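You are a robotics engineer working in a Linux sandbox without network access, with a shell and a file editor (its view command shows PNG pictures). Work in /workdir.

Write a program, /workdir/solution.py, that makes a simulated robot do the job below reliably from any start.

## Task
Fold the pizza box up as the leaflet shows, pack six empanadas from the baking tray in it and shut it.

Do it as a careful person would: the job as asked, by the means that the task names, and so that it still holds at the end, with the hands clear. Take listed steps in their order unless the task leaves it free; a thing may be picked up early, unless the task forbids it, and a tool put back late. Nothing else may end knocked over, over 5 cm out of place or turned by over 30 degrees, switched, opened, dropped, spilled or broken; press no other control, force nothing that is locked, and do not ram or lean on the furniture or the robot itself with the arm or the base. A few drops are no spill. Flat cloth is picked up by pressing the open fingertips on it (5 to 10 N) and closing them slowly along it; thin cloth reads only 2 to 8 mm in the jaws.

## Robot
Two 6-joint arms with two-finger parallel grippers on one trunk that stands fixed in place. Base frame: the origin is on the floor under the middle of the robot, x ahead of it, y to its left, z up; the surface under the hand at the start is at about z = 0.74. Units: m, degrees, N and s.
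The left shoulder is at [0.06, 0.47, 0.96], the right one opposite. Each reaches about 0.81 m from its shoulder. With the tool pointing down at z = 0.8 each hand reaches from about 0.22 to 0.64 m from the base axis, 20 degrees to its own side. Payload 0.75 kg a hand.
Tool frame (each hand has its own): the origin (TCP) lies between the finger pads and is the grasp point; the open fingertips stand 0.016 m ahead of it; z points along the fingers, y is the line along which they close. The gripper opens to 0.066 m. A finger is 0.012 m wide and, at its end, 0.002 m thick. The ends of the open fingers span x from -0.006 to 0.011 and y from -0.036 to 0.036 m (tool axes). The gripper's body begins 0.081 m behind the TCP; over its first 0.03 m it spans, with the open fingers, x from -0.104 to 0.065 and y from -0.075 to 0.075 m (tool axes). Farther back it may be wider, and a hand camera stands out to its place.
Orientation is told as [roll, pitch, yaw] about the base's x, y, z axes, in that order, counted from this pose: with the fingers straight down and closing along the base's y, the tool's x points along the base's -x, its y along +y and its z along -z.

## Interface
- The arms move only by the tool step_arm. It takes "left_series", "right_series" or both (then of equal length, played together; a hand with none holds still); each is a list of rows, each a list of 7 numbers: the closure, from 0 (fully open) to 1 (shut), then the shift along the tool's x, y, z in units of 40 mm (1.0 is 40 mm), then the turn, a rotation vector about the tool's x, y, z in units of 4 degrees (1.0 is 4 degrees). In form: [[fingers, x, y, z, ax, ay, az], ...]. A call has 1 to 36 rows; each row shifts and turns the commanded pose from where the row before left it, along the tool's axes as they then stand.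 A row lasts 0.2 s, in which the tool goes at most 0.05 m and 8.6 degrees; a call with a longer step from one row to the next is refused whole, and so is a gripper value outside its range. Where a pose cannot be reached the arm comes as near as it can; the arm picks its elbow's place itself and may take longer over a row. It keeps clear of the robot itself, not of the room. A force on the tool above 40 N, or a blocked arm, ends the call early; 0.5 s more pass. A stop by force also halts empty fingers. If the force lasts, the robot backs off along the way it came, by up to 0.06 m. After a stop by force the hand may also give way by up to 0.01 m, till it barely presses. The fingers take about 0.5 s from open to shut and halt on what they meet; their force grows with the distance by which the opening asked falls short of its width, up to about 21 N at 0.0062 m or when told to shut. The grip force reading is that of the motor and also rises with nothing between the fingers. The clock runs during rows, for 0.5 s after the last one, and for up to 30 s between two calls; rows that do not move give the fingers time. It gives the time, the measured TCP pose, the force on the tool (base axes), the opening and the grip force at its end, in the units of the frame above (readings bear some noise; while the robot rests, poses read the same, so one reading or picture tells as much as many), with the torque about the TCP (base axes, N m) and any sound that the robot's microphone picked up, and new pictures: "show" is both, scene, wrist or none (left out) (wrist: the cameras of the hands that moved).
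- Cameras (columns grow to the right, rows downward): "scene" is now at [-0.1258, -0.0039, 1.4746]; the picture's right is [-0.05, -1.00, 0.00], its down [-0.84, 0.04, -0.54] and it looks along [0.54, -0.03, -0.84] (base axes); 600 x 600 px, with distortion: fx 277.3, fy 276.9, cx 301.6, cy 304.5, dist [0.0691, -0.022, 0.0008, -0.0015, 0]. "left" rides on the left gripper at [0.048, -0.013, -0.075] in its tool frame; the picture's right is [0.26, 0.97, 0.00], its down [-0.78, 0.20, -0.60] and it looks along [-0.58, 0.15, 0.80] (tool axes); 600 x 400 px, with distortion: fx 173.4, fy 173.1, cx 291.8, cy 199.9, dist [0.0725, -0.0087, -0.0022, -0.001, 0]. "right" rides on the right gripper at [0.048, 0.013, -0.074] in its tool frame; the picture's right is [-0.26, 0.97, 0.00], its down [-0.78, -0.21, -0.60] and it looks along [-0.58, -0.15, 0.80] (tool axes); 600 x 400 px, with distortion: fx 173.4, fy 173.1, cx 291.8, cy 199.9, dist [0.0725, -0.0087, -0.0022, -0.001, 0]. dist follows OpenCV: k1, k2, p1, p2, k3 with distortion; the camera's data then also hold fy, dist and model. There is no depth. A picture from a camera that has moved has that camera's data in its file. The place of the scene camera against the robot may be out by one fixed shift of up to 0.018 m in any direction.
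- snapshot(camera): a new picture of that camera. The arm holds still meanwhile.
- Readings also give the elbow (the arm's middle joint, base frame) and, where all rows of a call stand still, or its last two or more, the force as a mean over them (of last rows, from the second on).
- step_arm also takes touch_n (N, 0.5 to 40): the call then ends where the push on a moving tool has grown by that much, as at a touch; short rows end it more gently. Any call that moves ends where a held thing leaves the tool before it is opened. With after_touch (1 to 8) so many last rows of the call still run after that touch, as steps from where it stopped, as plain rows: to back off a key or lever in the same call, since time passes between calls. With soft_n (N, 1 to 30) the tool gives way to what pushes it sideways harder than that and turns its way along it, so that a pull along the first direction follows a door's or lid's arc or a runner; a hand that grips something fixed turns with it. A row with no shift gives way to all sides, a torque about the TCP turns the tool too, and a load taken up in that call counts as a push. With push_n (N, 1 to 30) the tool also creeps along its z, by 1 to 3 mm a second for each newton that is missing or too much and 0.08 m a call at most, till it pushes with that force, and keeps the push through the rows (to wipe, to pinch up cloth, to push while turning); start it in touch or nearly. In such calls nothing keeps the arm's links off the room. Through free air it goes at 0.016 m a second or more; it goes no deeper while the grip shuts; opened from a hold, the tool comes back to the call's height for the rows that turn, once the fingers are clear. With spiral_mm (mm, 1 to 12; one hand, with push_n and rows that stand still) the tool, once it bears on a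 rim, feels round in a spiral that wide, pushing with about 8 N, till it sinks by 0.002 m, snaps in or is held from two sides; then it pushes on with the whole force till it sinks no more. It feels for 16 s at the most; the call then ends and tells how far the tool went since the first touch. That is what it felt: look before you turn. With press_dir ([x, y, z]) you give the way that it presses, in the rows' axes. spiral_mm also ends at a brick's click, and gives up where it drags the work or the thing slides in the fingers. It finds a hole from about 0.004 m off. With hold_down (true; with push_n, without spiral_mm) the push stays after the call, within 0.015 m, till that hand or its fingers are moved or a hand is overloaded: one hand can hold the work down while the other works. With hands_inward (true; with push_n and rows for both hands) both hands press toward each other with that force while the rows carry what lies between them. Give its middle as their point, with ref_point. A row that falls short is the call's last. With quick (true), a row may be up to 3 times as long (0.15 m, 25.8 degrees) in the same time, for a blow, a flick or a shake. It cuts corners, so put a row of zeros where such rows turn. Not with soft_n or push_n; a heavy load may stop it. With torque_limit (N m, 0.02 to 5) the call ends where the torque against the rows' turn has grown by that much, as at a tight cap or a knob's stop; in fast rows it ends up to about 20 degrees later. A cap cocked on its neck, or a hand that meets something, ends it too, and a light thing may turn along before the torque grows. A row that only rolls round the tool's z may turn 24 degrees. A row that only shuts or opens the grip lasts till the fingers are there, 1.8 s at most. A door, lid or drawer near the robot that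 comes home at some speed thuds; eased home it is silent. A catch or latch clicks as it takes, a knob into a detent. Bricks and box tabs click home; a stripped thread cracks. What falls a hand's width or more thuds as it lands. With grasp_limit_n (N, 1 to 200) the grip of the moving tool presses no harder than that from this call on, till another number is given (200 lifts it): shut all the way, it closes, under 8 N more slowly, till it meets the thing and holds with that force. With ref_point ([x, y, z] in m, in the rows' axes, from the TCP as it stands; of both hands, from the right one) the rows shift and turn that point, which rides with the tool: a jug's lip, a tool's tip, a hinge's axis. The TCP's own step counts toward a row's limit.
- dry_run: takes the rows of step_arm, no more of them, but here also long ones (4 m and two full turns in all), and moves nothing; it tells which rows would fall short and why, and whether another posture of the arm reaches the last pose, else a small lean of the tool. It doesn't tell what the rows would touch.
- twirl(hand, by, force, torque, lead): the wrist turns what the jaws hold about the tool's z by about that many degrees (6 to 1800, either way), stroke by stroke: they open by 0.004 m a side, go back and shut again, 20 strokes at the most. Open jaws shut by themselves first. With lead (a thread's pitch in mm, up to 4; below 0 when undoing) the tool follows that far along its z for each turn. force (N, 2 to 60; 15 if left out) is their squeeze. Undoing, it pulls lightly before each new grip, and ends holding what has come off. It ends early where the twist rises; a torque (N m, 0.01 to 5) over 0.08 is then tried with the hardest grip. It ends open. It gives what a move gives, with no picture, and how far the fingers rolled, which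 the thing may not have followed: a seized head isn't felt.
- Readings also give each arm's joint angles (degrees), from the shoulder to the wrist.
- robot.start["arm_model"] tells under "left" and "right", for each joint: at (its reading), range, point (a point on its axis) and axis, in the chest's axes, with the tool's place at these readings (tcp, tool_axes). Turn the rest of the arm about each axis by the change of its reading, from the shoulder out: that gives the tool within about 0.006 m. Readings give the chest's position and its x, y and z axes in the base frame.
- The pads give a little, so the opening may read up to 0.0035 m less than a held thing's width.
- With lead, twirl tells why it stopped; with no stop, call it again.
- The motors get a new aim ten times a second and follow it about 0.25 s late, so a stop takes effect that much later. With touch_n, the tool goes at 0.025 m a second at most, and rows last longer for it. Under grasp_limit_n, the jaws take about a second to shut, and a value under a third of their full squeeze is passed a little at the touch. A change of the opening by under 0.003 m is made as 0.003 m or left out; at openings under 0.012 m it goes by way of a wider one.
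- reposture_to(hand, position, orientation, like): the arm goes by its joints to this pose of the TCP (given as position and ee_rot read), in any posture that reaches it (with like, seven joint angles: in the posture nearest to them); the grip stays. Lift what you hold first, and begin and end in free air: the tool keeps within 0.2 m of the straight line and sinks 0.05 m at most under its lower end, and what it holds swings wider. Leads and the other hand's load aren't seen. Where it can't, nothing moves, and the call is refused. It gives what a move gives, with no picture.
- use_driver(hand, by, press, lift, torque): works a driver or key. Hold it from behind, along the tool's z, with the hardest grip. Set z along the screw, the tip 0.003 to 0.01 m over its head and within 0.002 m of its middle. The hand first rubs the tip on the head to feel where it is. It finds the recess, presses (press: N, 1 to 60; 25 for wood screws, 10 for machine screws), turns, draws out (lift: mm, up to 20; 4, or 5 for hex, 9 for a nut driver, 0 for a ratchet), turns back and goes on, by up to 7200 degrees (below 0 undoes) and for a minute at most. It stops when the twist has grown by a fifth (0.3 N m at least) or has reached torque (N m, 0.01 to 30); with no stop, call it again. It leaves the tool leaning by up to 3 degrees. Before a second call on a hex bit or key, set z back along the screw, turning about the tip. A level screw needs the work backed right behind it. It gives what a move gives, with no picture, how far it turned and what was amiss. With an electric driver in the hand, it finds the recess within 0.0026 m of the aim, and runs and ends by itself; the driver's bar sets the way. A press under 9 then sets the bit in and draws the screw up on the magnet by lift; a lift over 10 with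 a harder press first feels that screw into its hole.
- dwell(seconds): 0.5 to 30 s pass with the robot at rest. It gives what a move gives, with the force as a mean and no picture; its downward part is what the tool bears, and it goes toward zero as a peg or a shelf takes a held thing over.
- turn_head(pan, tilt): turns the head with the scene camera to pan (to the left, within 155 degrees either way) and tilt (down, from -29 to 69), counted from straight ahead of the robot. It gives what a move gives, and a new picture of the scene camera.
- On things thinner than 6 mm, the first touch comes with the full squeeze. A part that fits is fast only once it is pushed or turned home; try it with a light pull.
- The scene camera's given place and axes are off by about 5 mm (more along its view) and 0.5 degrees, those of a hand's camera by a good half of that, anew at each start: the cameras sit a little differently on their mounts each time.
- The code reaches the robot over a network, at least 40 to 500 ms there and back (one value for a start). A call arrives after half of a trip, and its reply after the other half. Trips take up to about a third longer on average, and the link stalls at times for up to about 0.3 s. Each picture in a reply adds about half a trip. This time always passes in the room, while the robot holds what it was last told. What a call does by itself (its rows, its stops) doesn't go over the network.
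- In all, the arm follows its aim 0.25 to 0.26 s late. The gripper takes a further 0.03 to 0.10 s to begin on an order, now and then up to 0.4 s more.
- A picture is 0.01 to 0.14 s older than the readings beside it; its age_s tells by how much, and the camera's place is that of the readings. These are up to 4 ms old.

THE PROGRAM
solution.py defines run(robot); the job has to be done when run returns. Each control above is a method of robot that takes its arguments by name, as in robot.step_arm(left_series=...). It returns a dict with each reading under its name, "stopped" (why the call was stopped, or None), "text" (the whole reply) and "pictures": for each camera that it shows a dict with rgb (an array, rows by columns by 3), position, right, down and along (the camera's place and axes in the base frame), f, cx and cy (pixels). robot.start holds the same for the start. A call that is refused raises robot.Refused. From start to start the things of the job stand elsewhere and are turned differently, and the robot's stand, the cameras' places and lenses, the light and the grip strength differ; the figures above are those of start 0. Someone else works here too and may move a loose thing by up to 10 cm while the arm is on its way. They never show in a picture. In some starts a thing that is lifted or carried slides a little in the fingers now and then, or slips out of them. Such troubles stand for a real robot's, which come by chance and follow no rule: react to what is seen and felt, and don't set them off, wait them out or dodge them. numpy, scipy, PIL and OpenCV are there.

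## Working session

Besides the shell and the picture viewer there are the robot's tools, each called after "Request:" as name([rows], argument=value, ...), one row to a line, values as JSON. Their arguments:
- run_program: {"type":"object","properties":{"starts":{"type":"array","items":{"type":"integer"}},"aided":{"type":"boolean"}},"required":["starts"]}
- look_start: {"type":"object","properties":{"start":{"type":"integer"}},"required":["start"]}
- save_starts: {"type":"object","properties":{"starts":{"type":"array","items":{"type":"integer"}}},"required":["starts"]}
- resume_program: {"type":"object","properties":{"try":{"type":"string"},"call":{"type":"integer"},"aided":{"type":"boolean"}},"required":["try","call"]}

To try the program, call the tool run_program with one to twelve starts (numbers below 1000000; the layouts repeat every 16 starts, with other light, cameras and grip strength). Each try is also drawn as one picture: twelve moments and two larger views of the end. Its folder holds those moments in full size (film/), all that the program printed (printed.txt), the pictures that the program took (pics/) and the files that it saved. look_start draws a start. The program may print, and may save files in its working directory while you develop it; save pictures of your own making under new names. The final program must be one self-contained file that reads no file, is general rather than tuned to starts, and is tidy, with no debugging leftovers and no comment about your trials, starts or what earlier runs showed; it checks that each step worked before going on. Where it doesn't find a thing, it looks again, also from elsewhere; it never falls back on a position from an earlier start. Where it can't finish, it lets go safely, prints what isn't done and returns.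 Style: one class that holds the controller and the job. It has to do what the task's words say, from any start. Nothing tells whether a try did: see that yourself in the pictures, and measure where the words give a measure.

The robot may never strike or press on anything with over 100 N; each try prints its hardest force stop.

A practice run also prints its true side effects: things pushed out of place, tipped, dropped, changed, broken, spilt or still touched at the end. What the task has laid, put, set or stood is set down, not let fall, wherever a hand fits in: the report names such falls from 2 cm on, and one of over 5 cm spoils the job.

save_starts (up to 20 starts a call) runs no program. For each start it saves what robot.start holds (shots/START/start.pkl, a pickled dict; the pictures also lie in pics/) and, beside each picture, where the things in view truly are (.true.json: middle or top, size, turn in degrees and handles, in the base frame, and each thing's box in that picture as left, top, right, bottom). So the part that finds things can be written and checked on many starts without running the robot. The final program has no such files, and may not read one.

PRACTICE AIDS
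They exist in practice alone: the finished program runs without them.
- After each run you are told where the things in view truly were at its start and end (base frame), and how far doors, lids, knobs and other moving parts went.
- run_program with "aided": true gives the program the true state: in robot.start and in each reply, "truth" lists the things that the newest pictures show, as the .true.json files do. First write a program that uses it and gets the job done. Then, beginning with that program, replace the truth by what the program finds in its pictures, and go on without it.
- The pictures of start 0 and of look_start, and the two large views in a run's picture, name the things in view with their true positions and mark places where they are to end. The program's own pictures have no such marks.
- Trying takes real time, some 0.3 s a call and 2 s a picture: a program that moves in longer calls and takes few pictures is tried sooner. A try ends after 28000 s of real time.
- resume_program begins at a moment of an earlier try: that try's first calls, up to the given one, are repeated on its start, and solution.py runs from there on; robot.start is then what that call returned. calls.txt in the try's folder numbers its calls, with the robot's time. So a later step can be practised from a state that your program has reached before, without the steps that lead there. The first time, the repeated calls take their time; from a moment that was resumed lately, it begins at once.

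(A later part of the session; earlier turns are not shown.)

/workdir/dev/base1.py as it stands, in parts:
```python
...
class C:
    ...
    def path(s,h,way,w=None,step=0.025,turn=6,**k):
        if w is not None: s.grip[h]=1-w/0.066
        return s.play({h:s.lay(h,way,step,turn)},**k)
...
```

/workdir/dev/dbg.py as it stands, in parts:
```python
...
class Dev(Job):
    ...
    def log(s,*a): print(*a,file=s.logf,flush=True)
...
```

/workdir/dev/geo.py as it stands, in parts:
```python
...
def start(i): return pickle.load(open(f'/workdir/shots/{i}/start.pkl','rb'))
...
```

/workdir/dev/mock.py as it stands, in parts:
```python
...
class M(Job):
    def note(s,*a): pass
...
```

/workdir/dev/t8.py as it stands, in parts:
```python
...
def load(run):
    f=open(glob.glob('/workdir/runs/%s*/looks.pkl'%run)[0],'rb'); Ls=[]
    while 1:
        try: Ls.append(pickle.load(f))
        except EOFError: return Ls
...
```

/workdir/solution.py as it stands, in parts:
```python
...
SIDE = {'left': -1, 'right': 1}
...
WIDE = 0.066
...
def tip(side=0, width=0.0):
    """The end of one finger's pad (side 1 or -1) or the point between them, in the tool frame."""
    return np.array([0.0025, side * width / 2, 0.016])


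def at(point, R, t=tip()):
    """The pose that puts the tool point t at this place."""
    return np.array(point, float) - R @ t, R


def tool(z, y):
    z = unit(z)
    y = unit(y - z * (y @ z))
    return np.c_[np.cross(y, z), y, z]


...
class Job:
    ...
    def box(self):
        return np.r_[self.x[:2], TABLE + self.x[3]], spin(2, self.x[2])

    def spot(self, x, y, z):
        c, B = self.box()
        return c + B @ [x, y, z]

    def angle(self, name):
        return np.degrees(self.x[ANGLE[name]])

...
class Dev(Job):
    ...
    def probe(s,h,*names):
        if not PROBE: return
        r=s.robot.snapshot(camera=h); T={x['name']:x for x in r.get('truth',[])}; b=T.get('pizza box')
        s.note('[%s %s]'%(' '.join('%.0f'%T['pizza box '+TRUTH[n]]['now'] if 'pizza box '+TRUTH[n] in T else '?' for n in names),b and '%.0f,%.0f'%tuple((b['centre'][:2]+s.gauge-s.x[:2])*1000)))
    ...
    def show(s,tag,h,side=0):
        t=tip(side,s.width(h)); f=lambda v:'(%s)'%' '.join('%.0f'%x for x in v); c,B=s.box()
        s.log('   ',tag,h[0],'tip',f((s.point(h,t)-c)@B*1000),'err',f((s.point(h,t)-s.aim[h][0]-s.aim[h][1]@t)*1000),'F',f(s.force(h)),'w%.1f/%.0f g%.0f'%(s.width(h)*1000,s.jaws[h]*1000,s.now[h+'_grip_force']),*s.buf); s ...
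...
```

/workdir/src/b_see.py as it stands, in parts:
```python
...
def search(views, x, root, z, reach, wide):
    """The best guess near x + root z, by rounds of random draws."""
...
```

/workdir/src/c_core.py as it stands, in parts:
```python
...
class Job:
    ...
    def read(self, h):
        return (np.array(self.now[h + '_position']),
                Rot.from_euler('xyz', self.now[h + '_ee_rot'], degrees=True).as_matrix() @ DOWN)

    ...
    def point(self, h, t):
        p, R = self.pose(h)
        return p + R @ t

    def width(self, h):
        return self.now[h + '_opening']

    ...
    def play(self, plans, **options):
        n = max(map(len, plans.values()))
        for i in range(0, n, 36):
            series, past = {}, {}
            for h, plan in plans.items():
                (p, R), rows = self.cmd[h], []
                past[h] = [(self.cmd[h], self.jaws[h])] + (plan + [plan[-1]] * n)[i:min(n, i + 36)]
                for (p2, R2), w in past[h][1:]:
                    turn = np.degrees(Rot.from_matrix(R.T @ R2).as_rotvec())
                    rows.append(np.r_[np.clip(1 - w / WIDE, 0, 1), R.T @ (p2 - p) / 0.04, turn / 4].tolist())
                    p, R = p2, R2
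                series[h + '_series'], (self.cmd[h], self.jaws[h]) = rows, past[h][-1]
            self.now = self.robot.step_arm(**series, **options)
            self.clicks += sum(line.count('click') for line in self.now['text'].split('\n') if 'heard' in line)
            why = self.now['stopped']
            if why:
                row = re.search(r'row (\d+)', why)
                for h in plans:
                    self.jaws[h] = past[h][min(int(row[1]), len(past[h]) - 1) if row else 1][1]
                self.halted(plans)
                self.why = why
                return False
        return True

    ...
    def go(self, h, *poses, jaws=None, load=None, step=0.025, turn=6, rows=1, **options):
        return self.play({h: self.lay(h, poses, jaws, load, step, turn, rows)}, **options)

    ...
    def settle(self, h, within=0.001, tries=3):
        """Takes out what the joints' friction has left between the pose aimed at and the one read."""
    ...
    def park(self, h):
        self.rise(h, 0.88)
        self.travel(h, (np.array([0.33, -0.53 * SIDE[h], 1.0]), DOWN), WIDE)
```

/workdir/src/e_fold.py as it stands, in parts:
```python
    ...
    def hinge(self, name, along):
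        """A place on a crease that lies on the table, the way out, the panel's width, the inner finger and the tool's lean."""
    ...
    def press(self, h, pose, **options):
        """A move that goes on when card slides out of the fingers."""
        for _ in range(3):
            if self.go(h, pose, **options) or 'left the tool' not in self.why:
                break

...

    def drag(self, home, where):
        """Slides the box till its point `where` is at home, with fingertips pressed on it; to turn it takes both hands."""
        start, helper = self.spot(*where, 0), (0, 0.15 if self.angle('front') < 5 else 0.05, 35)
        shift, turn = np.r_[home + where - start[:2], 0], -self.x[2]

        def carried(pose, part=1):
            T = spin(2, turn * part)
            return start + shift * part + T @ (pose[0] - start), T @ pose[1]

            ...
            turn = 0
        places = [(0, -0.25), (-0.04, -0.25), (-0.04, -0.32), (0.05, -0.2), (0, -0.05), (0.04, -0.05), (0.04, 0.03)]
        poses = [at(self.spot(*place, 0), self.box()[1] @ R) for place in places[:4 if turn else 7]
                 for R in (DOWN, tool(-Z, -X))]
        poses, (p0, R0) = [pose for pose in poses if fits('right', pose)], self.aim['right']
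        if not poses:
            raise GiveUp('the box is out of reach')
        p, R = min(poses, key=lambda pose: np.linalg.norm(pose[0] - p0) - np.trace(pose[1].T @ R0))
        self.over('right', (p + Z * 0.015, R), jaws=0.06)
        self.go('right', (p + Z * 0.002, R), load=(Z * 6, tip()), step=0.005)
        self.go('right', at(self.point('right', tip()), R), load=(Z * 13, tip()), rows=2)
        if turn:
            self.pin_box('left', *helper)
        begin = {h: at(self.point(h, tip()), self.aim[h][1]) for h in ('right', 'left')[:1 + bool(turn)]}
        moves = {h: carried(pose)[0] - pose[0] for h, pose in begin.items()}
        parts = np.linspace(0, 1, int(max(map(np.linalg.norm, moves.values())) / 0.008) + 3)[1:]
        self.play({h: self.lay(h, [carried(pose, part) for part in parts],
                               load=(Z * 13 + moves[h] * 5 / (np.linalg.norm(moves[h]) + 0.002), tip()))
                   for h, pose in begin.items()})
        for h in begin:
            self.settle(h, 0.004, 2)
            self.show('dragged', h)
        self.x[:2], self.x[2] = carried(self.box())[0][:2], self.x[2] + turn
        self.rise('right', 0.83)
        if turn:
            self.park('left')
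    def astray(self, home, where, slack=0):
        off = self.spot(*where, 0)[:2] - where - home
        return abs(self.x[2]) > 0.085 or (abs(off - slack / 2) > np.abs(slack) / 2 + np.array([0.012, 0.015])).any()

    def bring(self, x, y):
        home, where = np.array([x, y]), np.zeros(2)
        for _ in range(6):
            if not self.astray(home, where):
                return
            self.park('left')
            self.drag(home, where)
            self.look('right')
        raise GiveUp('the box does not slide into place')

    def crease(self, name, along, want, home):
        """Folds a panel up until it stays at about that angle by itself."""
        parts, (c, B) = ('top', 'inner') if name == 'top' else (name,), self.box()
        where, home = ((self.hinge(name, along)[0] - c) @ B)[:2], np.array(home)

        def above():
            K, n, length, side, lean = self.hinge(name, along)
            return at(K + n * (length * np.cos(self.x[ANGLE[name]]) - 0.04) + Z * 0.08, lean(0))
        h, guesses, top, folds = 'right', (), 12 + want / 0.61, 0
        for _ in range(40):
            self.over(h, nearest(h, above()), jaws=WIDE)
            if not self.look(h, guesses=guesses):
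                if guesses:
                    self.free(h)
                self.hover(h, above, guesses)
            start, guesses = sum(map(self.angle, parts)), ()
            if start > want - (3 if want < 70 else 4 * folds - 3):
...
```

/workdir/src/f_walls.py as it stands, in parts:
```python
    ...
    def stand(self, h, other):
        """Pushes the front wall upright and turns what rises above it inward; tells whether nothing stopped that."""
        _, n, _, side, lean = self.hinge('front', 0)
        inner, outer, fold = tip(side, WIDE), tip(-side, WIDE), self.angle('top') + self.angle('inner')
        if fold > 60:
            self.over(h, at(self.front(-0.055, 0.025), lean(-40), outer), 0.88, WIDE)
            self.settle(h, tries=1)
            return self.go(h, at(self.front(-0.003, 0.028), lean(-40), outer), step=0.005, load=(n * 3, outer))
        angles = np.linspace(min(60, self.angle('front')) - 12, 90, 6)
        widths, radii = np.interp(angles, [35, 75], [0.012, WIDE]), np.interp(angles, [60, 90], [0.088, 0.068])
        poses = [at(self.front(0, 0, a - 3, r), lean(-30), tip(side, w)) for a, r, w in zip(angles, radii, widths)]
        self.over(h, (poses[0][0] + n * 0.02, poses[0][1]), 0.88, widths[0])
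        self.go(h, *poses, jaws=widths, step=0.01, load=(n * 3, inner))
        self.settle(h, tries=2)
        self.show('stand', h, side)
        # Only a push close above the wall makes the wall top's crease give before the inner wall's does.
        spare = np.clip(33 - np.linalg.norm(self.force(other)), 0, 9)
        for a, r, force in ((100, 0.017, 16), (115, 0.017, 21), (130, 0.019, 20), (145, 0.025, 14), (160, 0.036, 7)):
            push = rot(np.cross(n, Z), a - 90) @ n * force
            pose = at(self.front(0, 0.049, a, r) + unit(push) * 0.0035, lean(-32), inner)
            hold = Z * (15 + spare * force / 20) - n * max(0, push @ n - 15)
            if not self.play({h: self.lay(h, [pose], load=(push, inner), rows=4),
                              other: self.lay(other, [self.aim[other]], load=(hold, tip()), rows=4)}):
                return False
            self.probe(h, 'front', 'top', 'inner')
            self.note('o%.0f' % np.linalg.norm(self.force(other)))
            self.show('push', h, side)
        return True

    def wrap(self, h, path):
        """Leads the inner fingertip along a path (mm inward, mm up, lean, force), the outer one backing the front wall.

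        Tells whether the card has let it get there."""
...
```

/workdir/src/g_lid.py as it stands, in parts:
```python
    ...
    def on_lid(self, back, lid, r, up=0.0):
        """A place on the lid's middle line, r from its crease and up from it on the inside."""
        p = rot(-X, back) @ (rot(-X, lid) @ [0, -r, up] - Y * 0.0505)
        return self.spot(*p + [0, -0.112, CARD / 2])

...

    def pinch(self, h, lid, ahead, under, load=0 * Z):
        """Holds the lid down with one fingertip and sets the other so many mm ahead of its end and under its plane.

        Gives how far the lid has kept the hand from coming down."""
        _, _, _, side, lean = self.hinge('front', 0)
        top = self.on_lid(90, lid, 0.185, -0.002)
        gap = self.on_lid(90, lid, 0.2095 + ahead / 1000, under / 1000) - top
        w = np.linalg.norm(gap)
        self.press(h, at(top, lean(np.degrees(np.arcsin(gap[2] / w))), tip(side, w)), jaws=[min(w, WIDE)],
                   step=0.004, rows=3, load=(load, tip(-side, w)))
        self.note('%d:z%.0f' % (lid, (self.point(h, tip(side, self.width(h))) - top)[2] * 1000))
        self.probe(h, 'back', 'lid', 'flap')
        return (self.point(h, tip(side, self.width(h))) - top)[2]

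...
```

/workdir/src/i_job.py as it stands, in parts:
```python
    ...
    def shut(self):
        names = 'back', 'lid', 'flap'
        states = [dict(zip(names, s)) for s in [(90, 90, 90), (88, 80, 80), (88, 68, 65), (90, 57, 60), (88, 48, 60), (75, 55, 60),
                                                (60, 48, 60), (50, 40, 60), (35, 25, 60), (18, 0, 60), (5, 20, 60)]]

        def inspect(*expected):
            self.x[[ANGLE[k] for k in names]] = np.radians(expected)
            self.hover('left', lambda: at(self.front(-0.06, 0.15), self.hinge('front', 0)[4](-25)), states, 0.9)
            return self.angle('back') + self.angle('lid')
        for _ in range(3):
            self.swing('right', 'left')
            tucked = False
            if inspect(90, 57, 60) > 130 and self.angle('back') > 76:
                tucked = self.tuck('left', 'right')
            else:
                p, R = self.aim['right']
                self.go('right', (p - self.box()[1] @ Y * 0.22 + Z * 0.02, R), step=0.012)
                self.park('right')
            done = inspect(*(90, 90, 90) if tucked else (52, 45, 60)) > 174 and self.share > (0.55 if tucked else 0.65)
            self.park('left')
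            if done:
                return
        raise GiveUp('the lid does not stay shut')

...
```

```bash
cd /workdir && for d in runs/091_*; do awk '/^  X 31 0|^  X 31 -5/{getline; while($0!~/^L/) getline; print}' $d/log.txt | grep -o -E '^L[0-9]+ t[0-9]+ l[0-9.*]+|e\([^)]*\)|(back|lid|flap)=[0-9-]+\[[0-9-]+\]' | tr '\n' ' '; echo; done; awk '/^== 3/{f=1} /^== 4/{f=0} f' runs/091_start134/log.txt | sed -E 's/>>\[[^]]*\]//g' | cut -c1-200
```

```text
L73 t1486 l0.63 e(-4 1 0) back=89[86] lid=77[80] flap=67[104] L74 t1498 l0.57 e(-3 1 0) back=88[86] lid=79[80] flap=85[117] 
L72 t1571 l0.66 e(-2 1 -0) back=89[86] lid=77[79] flap=98[99] L73 t1586 l0.61 e(-2 1 -1) back=90[86] lid=76[80] flap=87[108] 

L76 t1965 l0.64 e(-1 2 1) back=89[86] lid=78[80] flap=95[96] L77 t1984 l0.63 e(-2 1 0) back=89[86] lid=79[80] flap=86[105] 
L76 t1913 l0.62 e(-0 1 0) back=89[86] lid=77[80] flap=97[98] L77 t1930 l0.58 e(-1 0 -0) back=89[86] lid=78[80] flap=104[107] 

L70 t1564 l0.64 e(-4 1 -0) back=89[86] lid=77[80] flap=82[91] L71 t1579 l0.65 e(-5 1 0) back=89[86] lid=78[79] flap=97[106] 
L73 t1937 l0.61 e(0 1 1) back=89[86] lid=78[80] flap=94[95] L74 t1956 l0.57 e(-2 0 0) back=89[86] lid=77[79] flap=84[108] 
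L74 t1868 l0.59 e(-2 1 0) back=89[86] lid=78[80] flap=85[90] L75 t1885 l0.57 e(-0 1 -0) back=89[86] lid=78[80] flap=102[100] 
L73 t1621 l0.62 e(-1 1 -1) back=90[86] lid=77[80] flap=98[98] L74 t1635 l0.60 e(-2 1 -1) back=88[86] lid=79[80] flap=96[109] 
L78 t1674 l0.62 e(-2 0 1) back=91[86] lid=76[80] flap=93[92] L79 t1688 l0.62 e(-5 -0 0) back=89[86] lid=78[80] flap=95[104] 
L83 t1801 l0.66 e(-1 0 1) back=90[86] lid=77[80] flap=100[101] L84 t1813 l0.65 e(-1 1 0) back=90[86] lid=77[80] flap=97[108] 
== 3 t=733.8
    stand l tip (-19 115 68) err (1 -0 -1) F (7 -4 -4) w65.4/66 g0
    push l tip (-26 103 71) err (-6 -8 3) F (3 3 6) w65.2/66 g0 [91 23 5 -0,-1] o35
    push l tip (-27 98 68) err (-6 -9 1) F (-3 16 5) w65.0/66 g0 [91 33 9 -0,-1] o37
    push l tip (-26 95 65) err (-6 -7 -3) F (-3 12 8) w65.5/66 g0 [91 45 9 -0,-1] o40
    push l tip (-21 93 68) err (-1 1 1) F (-9 9 5) w65.7/66 g1 [91 33 5 5,-8] o3
    push l tip (-9 87 67) err (11 9 1) F (-8 9 2) w65.5/66 g0 [60 22 2 12,-56] o10
    squeezed l tip (3 118 11) err (23 10 7) F (9 -14 -4) w1.8/2 g0 36,61:w-1/F4/z-0 26,57:w-1/F-2/z-7 20,53:w1/F-1/z-10 20,51:w1/F2/z-15 30,49:w-1/F2/z-8 42,46:w-1/F3/z1 48,41:w-2/F2/z2 [22 2 89 88 92
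L25 t812 l0.58* (389 -210 0.3) e(-0 1 -1) front=39[47] top=31[21] inner=6[1] s+=93[89] be+=-33[-42] be-=-30[-35]
L26 t823 r0.64 (389 -211 0.4) e(0 1 -1) front=38[47] top=32[21] inner=7[1] s+=93[89] be+=-33[-42] be-=-30[-35]
    dragged r tip (-33 -194 8) err (3 1 1) F (1 -2 2) w60.1/60 g0
L27 t842 r0.64* (390 -209 0.3) e(-0 1 -1) front=38[47] top=32[21] inner=7[1] s+=93[89] be+=-33[-42] be-=-30[-35]
    dragged r tip (-51 -152 5) err (-1 -3 0) F (2 1 3) w60.1/60 g0
L28 t860 r0.65* (391 -204 0.3) e(0 0 -1) front=38[47] top=32[21] inner=7[1] s+=93[89] be+=-33[-42] be-=-30[-35]
    dragged r tip (-55 -154 5) err (0 -1 0) F (-5 -3 4) w60.1/60 g0
L29 t877 r0.61 (388 -158 -0.9) e(-1 1 0) front=38[47] top=32[21] inner=7[1] s+=93[89] be+=-33[-42] be-=-30[-35]
    dragged r tip (-50 -200 5) err (2 -0 1) F (-5 -3 2) w60.1/60 g0
L30 t892 r0.58 (389 -158 -1.0) e(-1 1 0) front=38[47] top=32[21] inner=7[1] s+=93[89] be+=-33[-42] be-=-30[-35]
    dragged r tip (-51 -198 5) err (2 0 0) F (-5 -4 4) w60.1/60 g0
L31 t907 r0.66 (389 -157 -1.0) e(-0 1 -0) front=38[47] top=32[21] inner=7[1] s+=93[89] be+=-34[-42] be-=-30[-35]
    dragged r tip (-49 -203 4) err (2 0 0) F (-4 -4 4) w60.1/60 g0
L32 t923 r0.64 (387 -132 -1.9) e(-1 1 0) front=38[47] top=32[21] inner=7[1] s+=94[89] be+=-34[-42] be-=-30[-35]
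GIVEUP lock the inner wall the box does not slide into place lock_front steady_front bring
L33 t936 r0.67 (389 -133 -2.1) e(1 0 -0) front=38[47] top=32[21] inner=7[1] s+=94[89] s-=84[88] be+=-34[-42] be-=-31[-35]
    dragged r tip (-54 -290 4) err (-1 1 -0) F (7 1 -5) w60.1/60 g0
L34 t952 r0.63 (384 -112 -3.5) e(-1 -0 -1) front=38[47] top=32[21] inner=7[1] s+=94[89] be+=-34[-42] be-=-31[-35]
L35 t959 r0.46* (386 -114 -3.5) e(1 -2 -0) front=38[47] top=31[21] inner=7[1] s+=94[89] be+=-34[-42] be-=-31[-35]
    hold r tip (-23 -15 4) err (0 0 -0) F (9 6 7) w0.0/0 g25
L36 t973 l0.60 (385 -113 -3.7) e(2 -1 -1) front=50[47] top=11[21] inner=6[1] be+=-34[-42] be-=-31[-35]
    stand l tip (-19 113 71) err (1 -2 2) F (-3 5 3) w65.9/66 g0
    push l tip (-23 104 71) err (-3 -8 3) F (5 1 5) w65.8/66 g0 [90 26 2 -3,-0] o13
    push l tip (-26 97 66) err (-7 -10 -2) F (-4 14 6) w65.5/66 g0 [91 43 7 -3,-0] o15
    push l tip (-26 94 63) err (-7 -7 -4) F (-3 11 9) w65.9/66 g0 [91 52 8 -3,-1] o12
    push l tip (-27 91 59) err (-7 -1 -8) F (-5 11 9) w65.9/66 g0 [91 63 8 -3,-1] o15
    push l tip (-23 83 57) err (-3 5 -9) F (-10 12 6) w65.9/66 g0 [91 72 8 -4,-1] o12
    squeezed l tip (-19 106 5) err (1 -2 1) F (12 -19 -11) w8.1/2 g33 36,61:w-1/F7/z-8 26,57:w0/F-2/z-3 20,53:w-2/F1/z-4 20,51:w-2/F8/z-3 30,49:w-1/F5/z-1 42,46:w-1/F5/z6 48,41:w-2/F4/z6 [89 6 90 90 9
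    down l tip (-19 106 5) err (0 0 1) F (1 -1 10) w8.1/2 g33
L37 t1078 l0.67 (379 -117 -4.0) e(-1 2 -1) front=90[90] top=79[78] inner=99[101] be+=-34[-42]
    seat l tip (-2 111 52) err (-0 2 1) F (5 -6 21) w49.8/50 g0 
    [84 96 1,-2]
L38 t1099 l0.69 (377 -113 -3.6) e(-1 1 -1) front=89[89] top=82[85] inner=99[94] be+=-34[-42]
   
```

```bash
cd /workdir && awk '/^== 5/{f=1} /^== 6/{f=0} f' runs/091_start131/log.txt | sed -E "s/>>\['slip'\]/S/g; s/>>\['FORCE'\]/FF/g; s/>>\[[^]]*\]//g" | cut -c1-170 | head -90
```

```text
== 5 t=1254.8
L44 t1259 r0.68 (367 -110 1.7) e(-2 0 -0) 
    dragged r tip (-20 -178 3) err (-2 9 0) F (-4 -9 20) w59.8/60 g0
L45 t1279 r0.67 (373 -35 3.6) e(-0 1 -0) 
     d22 2:0/14/25,28 5:-4/8/30,33 9:-4/11/33,37 13:-10/0/29,32 [0 1,0]
L46 t1305 r0.68 (376 -37 3.8) e(-0 1 -0) w-=2[0]
    d21 2:-0/18/25,29 FF 5:-6/3/1,4 9:-10/0/25,27 [1 2,0]
L47 t1335 r0.66 (378 -37 5.4) e(-2 0 -1) w-=2[1]
    hold l tip (-0 38 3) err (-0 -5 3) F (-7 7 23) w0.0/0 g24
    dragged r tip (-45 -263 3) err (3 2 0) F (7 2 10) w59.8/60 g0
    dragged l tip (15 21 3) err (-4 -3 -0) F (2 -7 14) w0.0/0 g24
L48 t1373 r0.68 (386 -40 2.6) e(-1 0 -0) 
    d19 2:0/18/33,37 5:-0/29/29,33 9:-9/0/24,26 [0 6,3]
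L49 t1399 r0.64 (393 -37 3.4) e(-1 1 -1) w-=2[0]
    d20 2:-0/18/26,30 5:-5/8/25,28 9:-9/0/23,26 [0 4,0]
L50 t1424 r0.63 (397 -38 4.4) e(-1 -0 -1) w-=1[0]
    d18 2:-0/17/34,39 5:-0/29/30,35 9:-10/0/23,26 [0 8,3]
L51 t1449 r0.63 (405 -34 5.3) e(-1 0 -1) w-=1[0]
    hold l tip (2 39 4) err (0 -7 6) F (-6 4 21) w0.0/0 g23
    dragged r tip (-75 -258 3) err (-0 3 0) F (9 3 2) w60.5/60 g2
    dragged l tip (1 28 3) err (6 5 -1) F (-4 8 15) w0.0/0 g24
L52 t1487 r0.66 (394 -43 0.9) e(-1 0 -0) 
    d22 2:0/15/28,31 5:-5/6/32,35 9:-9/0/30,33 [0 2,1]
L53 t1512 r0.65 (397 -41 1.3) e(-1 1 -1) s+=96[91] w-=1[0]
    d23 2:0/14/25,28 5:-3/14/29,32 9:-9/0/29,30 [0 0,-1]
L54 t1537 r0.66 (397 -42 1.3) e(-0 1 -1) s+=97[91] w-=2[0]
    d23 2:-0/18/31,35 5:-1/29/30,33 9:-9/0/27,29 [0 2,3]
L55 t1562 r0.66 (401 -37 2.6) e(-1 -1 -0) s+=97[91] w-=2[0]
    d19 2:0/17/34,38 5:-0/29/34,39 9:-10/0/22,25 [0 3,4]
L56 t1589 r0.65 (405 -33 3.2) e(-1 0 -1) s+=98[91] w-=5[0]
    d16 2:-0/15/36,40 5:-0/29/32,36 9:-2/18/29,33 13:-2/16/30,35 FF 18:-3/0/2,6 24:-9/0/11,14 [4 7,5]
L57 t1624 r0.70 (411 -28 4.7) e(-1 0 -0) s+=98[91] w-=6[4]
    d17 2:0/14/32,36 5:-0/28/29,33 9:-5/8/27,31 13:-6/8/32,36 18:-6/5/29,33 24:-6/6/32,35 31:-6/2/28,33 38:-6/0/30,34 [57 7,3]
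L58 t1659 r0.65 (417 -25 5.3) e(0 1 -1) s+=97[91] w-=25[27]
    hold l tip (7 38 4) err (0 -7 5) F (-7 2 21) w0.0/0 g23
    dragged r tip (-89 -271 3) err (0 0 -0) F (8 3 3) w59.1/60 g0
    dragged l tip (-4 21 3) err (9 8 -0) F (6 1 9) w0.0/0 g24
L59 t1698 r0.66 (385 -50 2.5) e(-0 1 -1) s+=97[91]
    r0.8 149:-4/4/18,20 [142 0,-1]
L60 t1740 r0.63 (383 -51 2.1) e(-1 0 -1) s+=97[91] w-=83[80]
    85:-2/0/24,24 100:-3/0/21,21 115:-4/0/23,24 130:-3/0/25,25 145:-2/0/25,27 160:-3/0/25,26 169:-1/1/23,23 [160 2,-1]
L61 t1774 r0.64 (384 -53 2.3) e(-1 0 -1) s+=97[91] w-=93[92]
L62 t1782 r0.65 (384 -51 2.2) e(-0 2 -1) s+=96[91]
    d23 2:0/15/24,30 5:-8/0/26,30 [1 -4,-2]
L63 t1806 r0.62 (378 -49 1.1) e(0 4 -1) s+=96[91] w+=1[1]
    d23 2:0/15/21,28 5:-4/9/25,29 9:-4/12/23,31 13:-10/0/25,30 [0 -4,-4]
L64 t1832 r0.62 (372 -50 -0.2) e(-0 3 -0) s+=96[91] w+=1[0]
    d22 2:0/17/23,28 5:-4/9/24,30 9:-4/8/24,32 13:-10/0/26,31 [0 -2,-3]
L65 t1858 r0.61 (370 -50 -1.1) e(-0 2 -0) s+=95[91] w+=0[0]
    FF d15 2:-3/9/15,20 5:-3/9/16,21 9:-3/14/16,22 13:-3/13/20,25 18:-9/0/21,25 [4 -12,-2]
L66 t1891 r0.68 (357 -49 -2.6) e(-0 3 -1) top=94[90] s+=95[91] w+=3[4]
    d20 2:-0/17/22,28 5:-4/8/24,29 9:-4/8/23,30 13:-5/7/26,32 18:-5/9/26,33 24:-5/5/25,32 31:-5/3/20,28 38:-5/0/37,38 [62 -7,-3]
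L67 t1925 r0.63 (348 -47 -4.4) e(-1 4 -1) top=94[90] s+=95[91] w+=18[30]
    r1.9 87:-5/1/28,28 [92 1,-4]
L68 t1955 r0.64 (347 -49 -4.7) e(-1 2 -1) top=94[90] w+=47[49]
    hold l tip (-2 36 3) err (-3 -6 5) F (-7 7 24) w0.0/0 g24
    dragged r tip (108 -187 3) err (2 -3 -0) F (-16 -15 31) w61.4/60 g4
    dragged l tip (20 40 3) err (-12 -7 -0) F (1 -13 9) w0.0/0 g23
L69 t1997 r0.64 (391 -27 2.3) e(0 3 -1) top=96[90]
    dragged r tip (45 -203 3) err (-2 2 -0) F (7 6 7) w60.3/60 g1
L70 t2014 r0.61 (379 -42 1.1) e(-1 2 -1) top=96[90]
    r1.0 149:-4/0/26,26 [152 -2,-4]
L71 t2046 r0.66 (375 -47 0.2) e(1 1 -1) top=97[90] be+=98[94] w+=87[87]
    90:-1/0/11,13 100:0/0/15,16 115:-3/0/27,27 130:-3/0/31,31 145:-2/0/28,29 160:-2/0/11,12 169:-2/0/22,24 [168 -1,-1]
L72 t2078 r0.65 (373 -44 -0.2) e(0 2 -0) top=98[90] be+=98[94] w+=98[98]
L73 t2088 r0.73 (373 -46 -0.3) e(0 1 -0) top=98[90] be+=98[94]
    d19 2:-6/2/-1,3 [1 -0,0]
L74 t2110 r0.71 (372 -44 -0.2) e(-0 1 -0) top=98[90] flap=2[1] be+=98[94]
    d22 2:-0/18/24,25 5:-4/9/27,28 9:-4/11/36,38 13:-4/9/29,30 18:-5/6/33,34 24:-5/10/30,31 31:-5/5/34,35 38:-5/2/29,31 [61 0,4]
L75 t2145 r0.74 (373 -39 -0.3) e(0 1 -0) top=98[90] flap=25[29] s+=96[91] be+=98[94]
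ERROR Traceback (most recent call last):
  File "solution.py", line 1545, in steps_from
    try: step(); break
         ~~~~^^
  File "solution.py", line 1390, in lid_flaps
    self.crease('flap', 0, 58, (0.365, -0.04))
    ~~~~~~~~~~~^^^^^^^^^^^^^^^^^^^^^^^^^^^^^^^
  File "solution.py", line 903, in crease
    if not self.look(h, guesses=guesses):
           ~~~~~~~~~^^^^^^^^^^^^^^^^^^^^
  File "solution.py", line 1558, in look
    if s.now['time']>2150: raise SystemError('time')
                           ^^^^^^^^^^^^^^^^^^^^^^^^^
SystemError: time

    r1.4 107:-4/0/23,23 [112 -1,-4]
```

```bash
cd /workdir && awk '/^== 3/{f=1} /^L25/{f=0} f' runs/091_start134/log.txt | cut -c1-420; grep -n -B6 -A3 '^== 3' runs/091_start134/log.txt | cut -c1-200; awk '$2>733 && $2<760' runs/091_start134/calls.txt | cut -c1-200
```

```text
== 3 t=733.8
    stand l tip (-19 115 68) err (1 -0 -1) F (7 -4 -4) w65.4/66 g0
    push l tip (-26 103 71) err (-6 -8 3) F (3 3 6) w65.2/66 g0 [91 23 5 -0,-1] o35
    push l tip (-27 98 68) err (-6 -9 1) F (-3 16 5) w65.0/66 g0 [91 33 9 -0,-1] o37
    push l tip (-26 95 65) err (-6 -7 -3) F (-3 12 8) w65.5/66 g0 [91 45 9 -0,-1] o40
    push l tip (-21 93 68) err (-1 1 1) F (-9 9 5) w65.7/66 g1 [91 33 5 5,-8] o3
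    push l tip (-9 87 67) err (11 9 1) F (-8 9 2) w65.5/66 g0 [60 22 2 12,-56] o10
    squeezed l tip (3 118 11) err (23 10 7) F (9 -14 -4) w1.8/2 g0 36,61:w-1/F4/z-0 26,57:w-1/F-2/z-7 20,53:w1/F-1/z-10 20,51:w1/F2/z-15 30,49:w-1/F2/z-8 42,46:w-1/F3/z1 48,41:w-2/F2/z2 [22 2 89 88 92 87 16,-86] 46,31:w-2/F2/z2 42,23:w-1/F2/z2 36,17:w-1/F2/z-1 31,11:w-2/F3/z-6 29,3:w-0/F10/z-5 [21 1 89 88 92 86 18,-101]
48-    hold r tip (-18 -14 3) err (0 0 -0) F (-11 -10 26) w0.0/0 g23
49-L23 t712 l0.68 (371 -111 0.5) e(1 1 -0) top=5[11] inner=5[-1] s+=94[89] be+=-33[-42] be-=-30[-35]
50-    under l tip (-19 205 1) err (1 2 -2) F (-5 7 3) w65.8/66 g0
51-    [78 0,-0]
52-L24 t734 l0.62 (371 -110 0.5) e(0 1 -0) front=42[38] top=5[13] s+=94[89] be+=-33[-42] be-=-30[-35]
53-   
54:== 3 t=733.8
55-    stand l tip (-19 115 68) err (1 -0 -1) F (7 -4 -4) w65.4/66 g0
56-    push l tip (-26 103 71) err (-6 -8 3) F (3 3 6) w65.2/66 g0 [91 23 5 -0,-1] o35
57-    push l tip (-27 98 68) err (-6 -9 1) F (-3 16 5) w65.0/66 g0 [91 33 9 -0,-1] o37
422 733.8 s step_arm
423 734.3 s snapshot
424 735.0 s snapshot
425 738.5 s step_arm
426 740.4 s step_arm
427 743.8 s step_arm
428 745.1 s step_arm
429 746.3 s step_arm
430 748.3 s step_arm
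431 748.9 s snapshot
432 750.9 s step_arm
433 751.4 s snapshot
434 753.4 s step_arm
435 753.9 s snapshot
436 756.5 s step_arm
437 757.1 s snapshot
438 759.2 s step_arm
439 759.8 s snapshot
```

```bash
cd /workdir && python3 - <<'E'
import re,glob,collections
# lift attempts: per step, with the time at which it lost the edge
for pat in ('090','091'):
  for d in sorted(glob.glob('/workdir/runs/%s_*'%pat)):
    step=0; out=collections.defaultdict(list)
    for l in open(d+'/log.txt'):
        if l.startswith('== '): step=int(l.split()[1])+1
        m=re.search(r' d(\d+) .*?2:',l)
        if m and step in (1,2,6):
            a=re.findall(r' (\d+):-?\d+/',l); r=re.search(r'\[(-?\d+|\?) -?\d+,-?\d+\]',l)
            out[step].append(a[-1]+('F' if 'FORCE' in l else ''))
    print(d[-3:],' | '.join(' '.join(v) for v in out.values()))
E
```

```text
112 9 5F 38 31F | 38F | 38 13F 18 38 31F
114 38 18 38F | 38 | 2F 24 38 31 31F
115 38 18 38 | 38 | 24 38 24 38
116 38 38F | 38 | 5F 5F 18F 13F 5F 2F 31 38 31
117 38 38 | 38 | 38 9 38F 38
118 38 18 38 | 38F
119 38 9F 38F | 38 | 31 38 31
120 9F 38 24F 38 | 38F | 38 38 38
121 38 38 | 38F | 38 31F 24
122 38 38 | 38 | 38 38 24
124 13 38 5F 13 9F 38 | 38 | 9 13 13F 9 13F 9 13 9 5F 9 13 24 38 38
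127 38 9F 38 | 38 | 13 9 5F 38 38
128 38 38 | 38 | 13 9 38 9 13 13 38F 38
130 31 38F | 38F | 38 5F 38F 38
131 13 9 24 38 5F 13 9F 13 24 2F 38F | 38F | 13 9F 9 9 9 9 9 9 9 24F 38 5 13 13 18F 38 2 38
132 38 38F | 18F 38F | 2F 38 38F 38
133 38 13F 31F | 38 | 9 24F 38 13 38 24 31
134 18 38 38 | 38 | 31 2F 5F 24 38 38
135 38 5F 2 38 | 38 | 38 13F 38 9 13 38
136 5F 5F 38 38 | 38 | 5F 9F 5F 13 5F 38 13 38 38
137 31 13F 13 31F | 38 | 5F 31 24 31
138 38 38F | 38F | 31 38 38
139 9 9 38 2F 38F | 38 | 24 13 13 13 38 38
141 9 38 9F 38F | 38 | 38 5F 5F 13 38 24 31
```

```bash
cd /workdir && cat runs/09*/log.txt runs/08*/log.txt | grep -o -E ">>\[[^]]*\]" | sed -E 's/[0-9.]+/N/g' | cut -c1-200 | sort | uniq -c | sort -rn | head -20; python3 -c "
import pickle;s=pickle.load(open('shots/0/start.pkl','rb'));print(s['text'][:1500]);print([k for k in s])"; grep -rh "stops so far" runs/*/printed.txt runs/*/log.txt 2>/dev/null | sort | uniq -c | sort -rn | head -5; grep -rh -i -E "back(s|ed) off|passed its" runs/*/printed.txt runs/*/log.txt | cut -c1-420 | sed -E 's/[0-9.]+/N/g' | sort | uniq -c | sort -rn | head -8
```

```text
    569 >>['slip']
    504 >>['FORCE']
     56 >>['heard: click, click']
     28 >>["left hand out of reach, approached as far as the arm can: row N (row N: the arm would meet the robot's body; short by N m and N degrees)"]
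     12 >>["right hand out of reach, approached as far as the arm can: row N (row N: the arm would meet the robot's body; short by N m and N degrees)"]
      5 >>["left hand out of reach, approached as far as the arm can: row N (row N: the arm can't take that pose from this posture; short by N m and N degrees)"]
      2 >>['right hand out of reach, approached as far as the arm can: row N (row N: the arm is stretched; short by N m and N degrees)']
      2 >>['left hand out of reach, approached as far as the arm can: row N (row N: joint N at its end (N is at the shoulder); short by N m and N degrees)']
      1 >>['left hand out of reach, approached as far as the arm can: row N (row N: the arm would meet the other arm; short by N m and N degrees)']
time: 0.0
left_position: [0.3644, 0.3078, 0.9948]
left_ee_rot: [0.5, 0.9, -0.1]
left_wrist_force: [-0.1, 0.4, 0.0]
left_torque: [-0.01, 0.04, 0.0]
left_opening: 0.066
left_grip_force: 0.1
left_joint angles: [28.1, -0.6, 0.0, 103.4, 0.0, 78.4, 27.9]
left_elbow: [0.11, 0.4438, 1.2608]
right_position: [0.348, -0.0503, 1.0171]
right_ee_rot: [-1.1, 0.8, 0.4]
right_wrist_force: [-1.0, -0.1, -0.8]
right_torque: [0.0, 0.03, -0.02]
right_opening: 0.066
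right_grip_force: 0.0
right_joint angles: [55.5, 33.9, 0.0, 48.3, 0.1, 99.2, 55.1]
right_elbow: [0.183, -0.2909, 1.1761]
chest position: [-0.0001, -0.0, 0.9599]
chest axes: [[1.0, 0.0, 0.0], [0.0, 1.0, 0.0], [0.0, 0.0, 1.0]]
head pan, tilt: [-2.8, 57.4]
['stopped', 'text', 'time', 'left_position', 'left_ee_rot', 'left_wrist_force', 'left_torque', 'left_opening', 'left_grip_force', 'left_joint angles', 'left_elbow', 'right_position', 'right_ee_rot', 'right_wrist_force', 'right_torque', 'right_opening', 'right_grip_force', 'right_joint angles', 'right_elbow', 'chest position', 'chest axes', 'head pan, tilt', 'pictures', 'arm_model']
     16   >> ['stops so far: 1, the hardest at 43 N']
      2   >> ['stops so far: 1, the hardest at 40 N']
      1 stops so far: 1, the hardest at 44 N
      1 stops so far: 1, the hardest at 43 N
      1   >> ['stops so far: 1, the hardest at 43 N', 'stopped in row 1 (right hand): the force on the tool passed its limit at 43 N (the readings are from after the stop); the commanded pose is now the measured one']
     16   >> ['stopped in row N (right hand): the force on the tool passed its limit at N N (the readings are from after the']
      8   >> ['stopped in row N (right hand): the force on the tool passed its limit ']
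      6   >> ['stopped in row N (right hand): the force on the tool passed its limit at N N (the readings are from after the stop); the commanded pose is now the measured one']
      4   >> ['stopped in row N (left hand): the force on the tool passed its limit at N N (the readings are from after the ']
      2   >> ['stops so far: N, the hardest at N N', 'stopped in row N (right hand): the force on the tool passed its limit at N N (the readings are from after the stop); the commanded pose is now the measured one']
      2   >> ['stopped in row N (left hand): the force on the tool passed its limit a']
      1 STOP stopped in row N (right hand): the force on the tool passed its limit at N N (the readings are from after the stop); the commanded pose is now the measured one
      1   >> ['stopped in row N (right hand): the force on the tool passed its limit']
```

```bash
cd /workdir && for d in runs/091_*; do echo -n "${d:14}:$(grep -o FORCE $d/log.txt | wc -l) "; done; echo; grep -n FORCE runs/091_start134/log.txt | cut -c1-120; grep -h -o -E " o[0-9]+" runs/09*/log.txt runs/08[678]*/log.txt | sort | uniq -c | awk '{printf "%s:%s ",$2,$1}'; echo; grep -h -E "push l" runs/09*/log.txt runs/08[678]*/log.txt | grep -E " o(3[6-9]|4[0-9])|FORCE" | cut -c1-150
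```

```text
128:3 130:6 131:8 132:12 133:4 134:3 135:3 136:6 137:4 138:3 139:3 141:14 
112:    >>['FORCE'] d18 2:-6/0/22,25 [17 2,0]
114:    d18 2:-0/19/32,36 >>['FORCE'] 5:-8/5/2,5 [15 4,3]
135:    >>['FORCE'] r5.5 149:1/18/17,17 [90 -13,1]
o0:35 o1:16 o10:1 o12:3 o13:1 o14:1 o15:2 o16:3 o17:4 o18:7 o19:7 o2:3 o20:14 o21:10 o22:4 o23:13 o24:12 o25:6 o26:14 o27:10 o28:14 o29:5 o3:4 o30:7 o31:9 o32:9 o33:7 o34:8 o35:3 o36:2 o37:1 o38:6 o4:5 o40:1 o5:2 o6:1 o7:1 o8:1 
    push l tip (-21 101 69) err (-1 -7 1) F (-2 13 5) w65.5/66 g0 [91 12 29 2,-1] o38
    push l tip (-21 98 66) err (-1 -4 -1) F (1 10 9) w65.9/66 g0 [91 18 34 2,-1] o36
    push l tip (-18 104 68) err (2 -3 1) F (-2 13 7) w65.1/66 g0 [91 14 23 1,-0] o38
    push l tip (-18 101 66) err (2 -1 -2) F (-1 13 11) w65.4/66 g0 [91 21 28 1,-0] o38
    push l tip (-27 98 68) err (-6 -9 1) F (-3 16 5) w65.0/66 g0 [91 33 9 -0,-1] o37
    push l tip (-26 95 65) err (-6 -7 -3) F (-3 12 8) w65.5/66 g0 [91 45 9 -0,-1] o40
    push l tip (-21 103 68) err (-1 -4 0) F (-4 16 4) w64.7/66 g0 [91 24 7 0,-1] o38
    push l tip (-21 99 65) err (-1 -2 -2) F (-2 13 9) w65.3/66 g0 [91 35 10 0,-1] o38
    push l tip (-21 100 64) err (-1 -2 -3) F (-2 13 10) w65.9/66 g0 [91 15 34 0,1] o38
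    push l tip (-21 101 70) err (-0 0 0) F (1 -1 -0) w65.9/66 g0 >>['FORCE'] [74 7 14 5,-25] o4,3/3
    push l tip (-42 89 68) err (-0 0 0) F (0 -1 0) w65.9/66 g0 >>['FORCE'] [69 12 79 2,0] o5,3/4
    push l tip (-35 92 69) err (-0 0 -0) F (2 -2 -0) w65.9/66 g1 >>['FORCE'] [74 6 78 3,1] o6,3/4
    push l tip (-27 100 70) err (-0 0 0) F (4 -5 -1) w65.8/66 g0 >>['FORCE'] [60 2 17 5,-49] o4,2/2
    push l tip (-28 104 68) err (0 0 0) F (4 -5 -1) w66.0/66 g0 >>['FORCE'] [91 9 25 2,-1] o0,0/2
    push l tip (-21 101 71) err (-0 0 0) F (0 3 1) w66.0/66 g0 >>['FORCE'] [90 13 21 1,-1] o4,2/3
    push l tip (-25 99 65) err (-5 -3 -3) F (0 10 9) w65.8/66 g0 [91 27 18 2,0] o36
```

```bash
cd /workdir && python3 - <<'E'
import sys,re
sys.path.insert(0,'dev'); from sub import sub
s=open('src/g_lid.py').read()
s=s[:s.index('    def pinch(self, h, lid')]+'''    def pinch(self, h, lid, ahead, under, load):
        """Holds the lid down with one fingertip and sets the other so many mm ahead of its end and under its plane."""
        _, _, _, side, lean = self.hinge('front', 0)
        top = self.on_lid(90, lid, 0.185, -0.002)
        gap = self.on_lid(90, lid, 0.2095 + ahead / 1000, under / 1000) - top
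        w = np.linalg.norm(gap)
        self.press(h, at(top, lean(np.degrees(np.arcsin(gap[2] / w))), tip(side, w)), jaws=[min(w, WIDE)],
                   step=0.004, rows=3, load=(load, tip(-side, w)))
        self.note('%d:z%.0f' % (lid, (self.point(h, tip(side, self.width(h))) - top)[2] * 1000))
        self.probe(h, 'back', 'lid', 'flap')

    def tuck(self, h, other):
        """Lowers the lid and bends its flap in behind the front wall, while the other hand backs the box."""
        _, n, _, side, lean = self.hinge('front', 0)
        inner, start = tip(side, WIDE), min(52, self.angle('back') + self.angle('lid') - 94)
        pose = lambda lid, a, up=0.0: at(self.on_lid(90, lid, 0.185, -0.002) + Z * up, lean(a), inner)
        p, R = pose(start, -8, 0.03)
        self.go(h, (p + n * 0.08 + Z * 0.01, R), (p, R), jaws=WIDE)
        self.settle(h, tries=1)
        self.go(h, *[pose(lid, -5) for lid in np.linspace(start + 3, 64, 3)], step=0.008)
        (p, R), Q, T = self.aim[other], self.spot(0, -0.126, 0.02), tool(-Z * 0.866 + n * 0.5, np.cross(n, Z))
        self.go(other, (p - R[:, 2] * 0.04, R), at(Q - n * 0.03 + Z * 0.1, T), at(Q - n * 0.02, T),
                at(Q + n * 0.004, T), jaws=0.05)
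        # The fingertip slides up the flap toward its crease, which keeps the lid against the other finger.
        for lid, ahead, under, force in ((64, 31, 31, 0), (65, 19, 32, 1), (68, 6, 28, 3), (72, -3, 26, 3),
                                         (76, -5, 25, 3), (80, -4, 25, 3), (82, -2, 21, 3), (84, 0, 17, 3),
                                         (86, 14, 11.5, 0), (87, 37.5, 9, 0)):
            self.pinch(h, lid, ahead, under, n * force + Z * 2.5 * (lid > 79))
        self.go(h, pose(89, -12), jaws=[WIDE], step=0.004, load=(Z * 6, inner))
        self.probe(h, 'back', 'lid', 'flap')
        p, R = self.aim[other]
        self.go(other, (p - n * 0.03, R), (p - n * 0.14 + Z * 0.02, R))
        self.park(other)
        p, R = self.aim[h]
        self.go(h, (p + Z * 0.02, R), step=0.004)
        self.go(h, (p + Z * 0.07 + n * 0.03, R), (p + Z * 0.14 + n * 0.08, R))
'''
open('src/g_lid.py','w').write(s)

sub('i_job.py','''            tucked = False
            if inspect(90, 57, 60) > 130 and self.angle('back') > 76:
                tucked = self.tuck('left', 'right')
''','''            if inspect(90, 57, 60) > 130 and self.angle('back') > 76:
                self.tuck('left', 'right')
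''')
sub('i_job.py','''            done = inspect(*(90, 90, 90) if tucked else (52, 45, 60)) > 174 and self.share > (0.55 if tucked else 0.65)
''','''            done = (inspect(90, 90, 90) > 174 and self.share > 0.62) or (inspect(52, 45, 60) > 174 and self.share > 0.55)
''')
sub('f_walls.py','''        spare = np.clip(33 - np.linalg.norm(self.force(other)), 0, 9)
        for a, r, force in''','''        felt = np.linalg.norm(self.force(other))
        spare = np.clip(31 - felt, -3, 9)
        for a, r, force in''')
sub('f_walls.py','''            self.show('push', h, side)
''','''            self.show('push', h, side)
            before, felt = felt, np.linalg.norm(self.force(other))
            spare -= np.clip(felt - 34, 0, 4)
            if before > 36 and felt < 15:
                return False
''')
sub('c_core.py','''            why = self.now['stopped']
''','''            self.adrift |= {h for h in SIDE if np.linalg.norm(self.force(h)) > 38.5}
            why = self.now['stopped']
''')
sub('e_fold.py','''    def drag(self, home, where):''','''    def drag(self, home, where, force):''')
sub('e_fold.py','''jaws=0.06)
        self.go('right', (p + Z * 0.002''','''jaws=0.06)
        self.settle('right', 0.003, 1)
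        self.go('right', (p + Z * 0.002''')
sub('e_fold.py','load=(Z * 13, tip()), rows=2)','load=(Z * force, tip()), rows=2)')
sub('e_fold.py','load=(Z * 13 + moves[h]','load=(Z * force + moves[h]')
sub('e_fold.py','''        for _ in range(6):
            if not self.astray(home, where):
                return
            self.park('left')
            self.drag(home, where)''','''        for force in (13, 13, 16, 19, 22, 22, 22):
            if not self.astray(home, where):
                return
            self.park('left')
            self.drag(home, where, force)''')
sub('e_fold.py','''h, guesses, top, folds = 'right', (), 12 + want / 0.61, 0''','''h, guesses, top, folds, drags = 'right', (), 12 + want / 0.61, 0, 0''')
sub('e_fold.py','''                self.drag(home, where)
                continue
''','''                self.drag(home, where, np.clip(10 + 3 * drags, 13, 22))
                drags += 1
                continue
            drags = 0
''')
E
./mk.sh && python3 dev/mock.py 0 7 | grep -v take2; awk 'length>120{print FILENAME":"FNR": "length}' src/*.py | wc -l;  awk 'length>120{print FNR": "$0}' solution.py; python3 -m pyflakes solution.py 2>&1 | head
```

```text
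0 calls 772 rows 3118 pics 154
   front_ears>sweep near 0.168
7 calls 786 rows 3189 pics 156
   front_ears>sweep near 0.168
23
222:     hidden = cv2.dilate((r - b < np.interp(grey, [30, 60, 90, 150, 170], [0.9, 0.45, 0.22, 0.1, -1])).astype(np.uint8), np.ones((3, 3)))
391:     warm, grey = from_above(view, x, layers, TABLE, 0.01)[max(0, i - 10):i + 10, max(0, j - 30):j + 15].transpose(2, 0, 1)
397:     grey, hue, clear, warm = from_above(view, x, np.dstack([view['layers'], view['warm']]), TABLE, cell).transpose(2, 0, 1)
399:     card = np.clip((grey - np.median(grey[brown])) / 0.4, -0.5, 0.5) + np.clip((hue - np.median(hue[brown])) / 0.08, -1, 1)
708:         """A place on a crease that lies on the table, the way out, the panel's width, the inner finger and the tool's lean."""
728:         """Lets the panel go, and stands the hand up before it leaves the card, in which a leaning fingertip can catch."""
749:         inner, outer, E, level, force = tip(side, WIDE), tip(-side, WIDE), K + n * (length + 0.004), -2.3, 25.5 + 2.5 * (n[0] + n[1])
779:         force, aside, first = np.interp(start, [10, 40], [24, 20]), np.interp(start, [10, 40], [3, 1]), min(0, start / 7.5 - 2.7)
789:             w, squeeze = span(length, d, angle, a), np.interp(angle - a, [10, 20, 35, 60], [0.008, 0.0065, 0.004, 0.002])
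794:             self.press(h, at(P, lean(45), tip(side, w)), load=(Z * force, tip(side, w)), jaws=[max(0, w - 0.003)], rows=3)
831:         """Slides the box till its point `where` is at home, with fingertips pressed on it; to turn it takes both hands."""
915:                 self.x[[ANGLE[ear, name[1]] for ear in ('front ear', 'back ear')]] = np.radians(min(3 * (148 - most), -10))
990:         return self.spot(-0.02, 0.111 - dy + r * np.cos(np.radians(angle)), CARD / 2 + z + r * np.sin(np.radians(angle)))
1068:             self.press(h, (p + n * (0.03 - np.clip(self.width(h), 0.009, w + 0.008)) / 2, R), jaws=[w], rows=5, load=(Z, tip()))
1082:         """Strokes down the doubled wall with a light grip, so that tabs that stand beside their slots drop into them."""
1135:                 self.go(h, *[pose(a, np.interp(a - start, [0, 30], [lid, 13])) for a in part], step=0.012, load=(pull, tip()))
1155:             start, angles = self.on_lid(0, 0, 0.26, 0.03), np.r_[np.linspace(back + lid - 3, 125, 29), np.linspace(129, 150, 7)]
1215:                         rot(np.cross(u, Z), a) @ tool(-Z, np.cross(Z, u)), t) for a in (lean, lean - 10, lean + 12, lean + 24)]
1340:         states = [dict(back=back, lid=lid) for back, lid in ((30, 0), (20, 0), (15, 8), (8, 16), (0, 22), (9, 0), (0, 0))]
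1370:                 self.over(h, nearest(h, at(self.spot(*((0, 0.2), (0.05, 0.32), (-0.03, 0.1))[attempt % 3], 0.18), DOWN)))
1387:         states = [dict(zip(names, s)) for s in [(90, 90, 90), (88, 80, 80), (88, 68, 65), (90, 57, 60), (88, 48, 60), (75, 55, 60),
1402:             done = (inspect(90, 90, 90) > 174 and self.share > 0.62) or (inspect(52, 45, 60) > 174 and self.share > 0.55)
python3.13: No module named pyflakes
```

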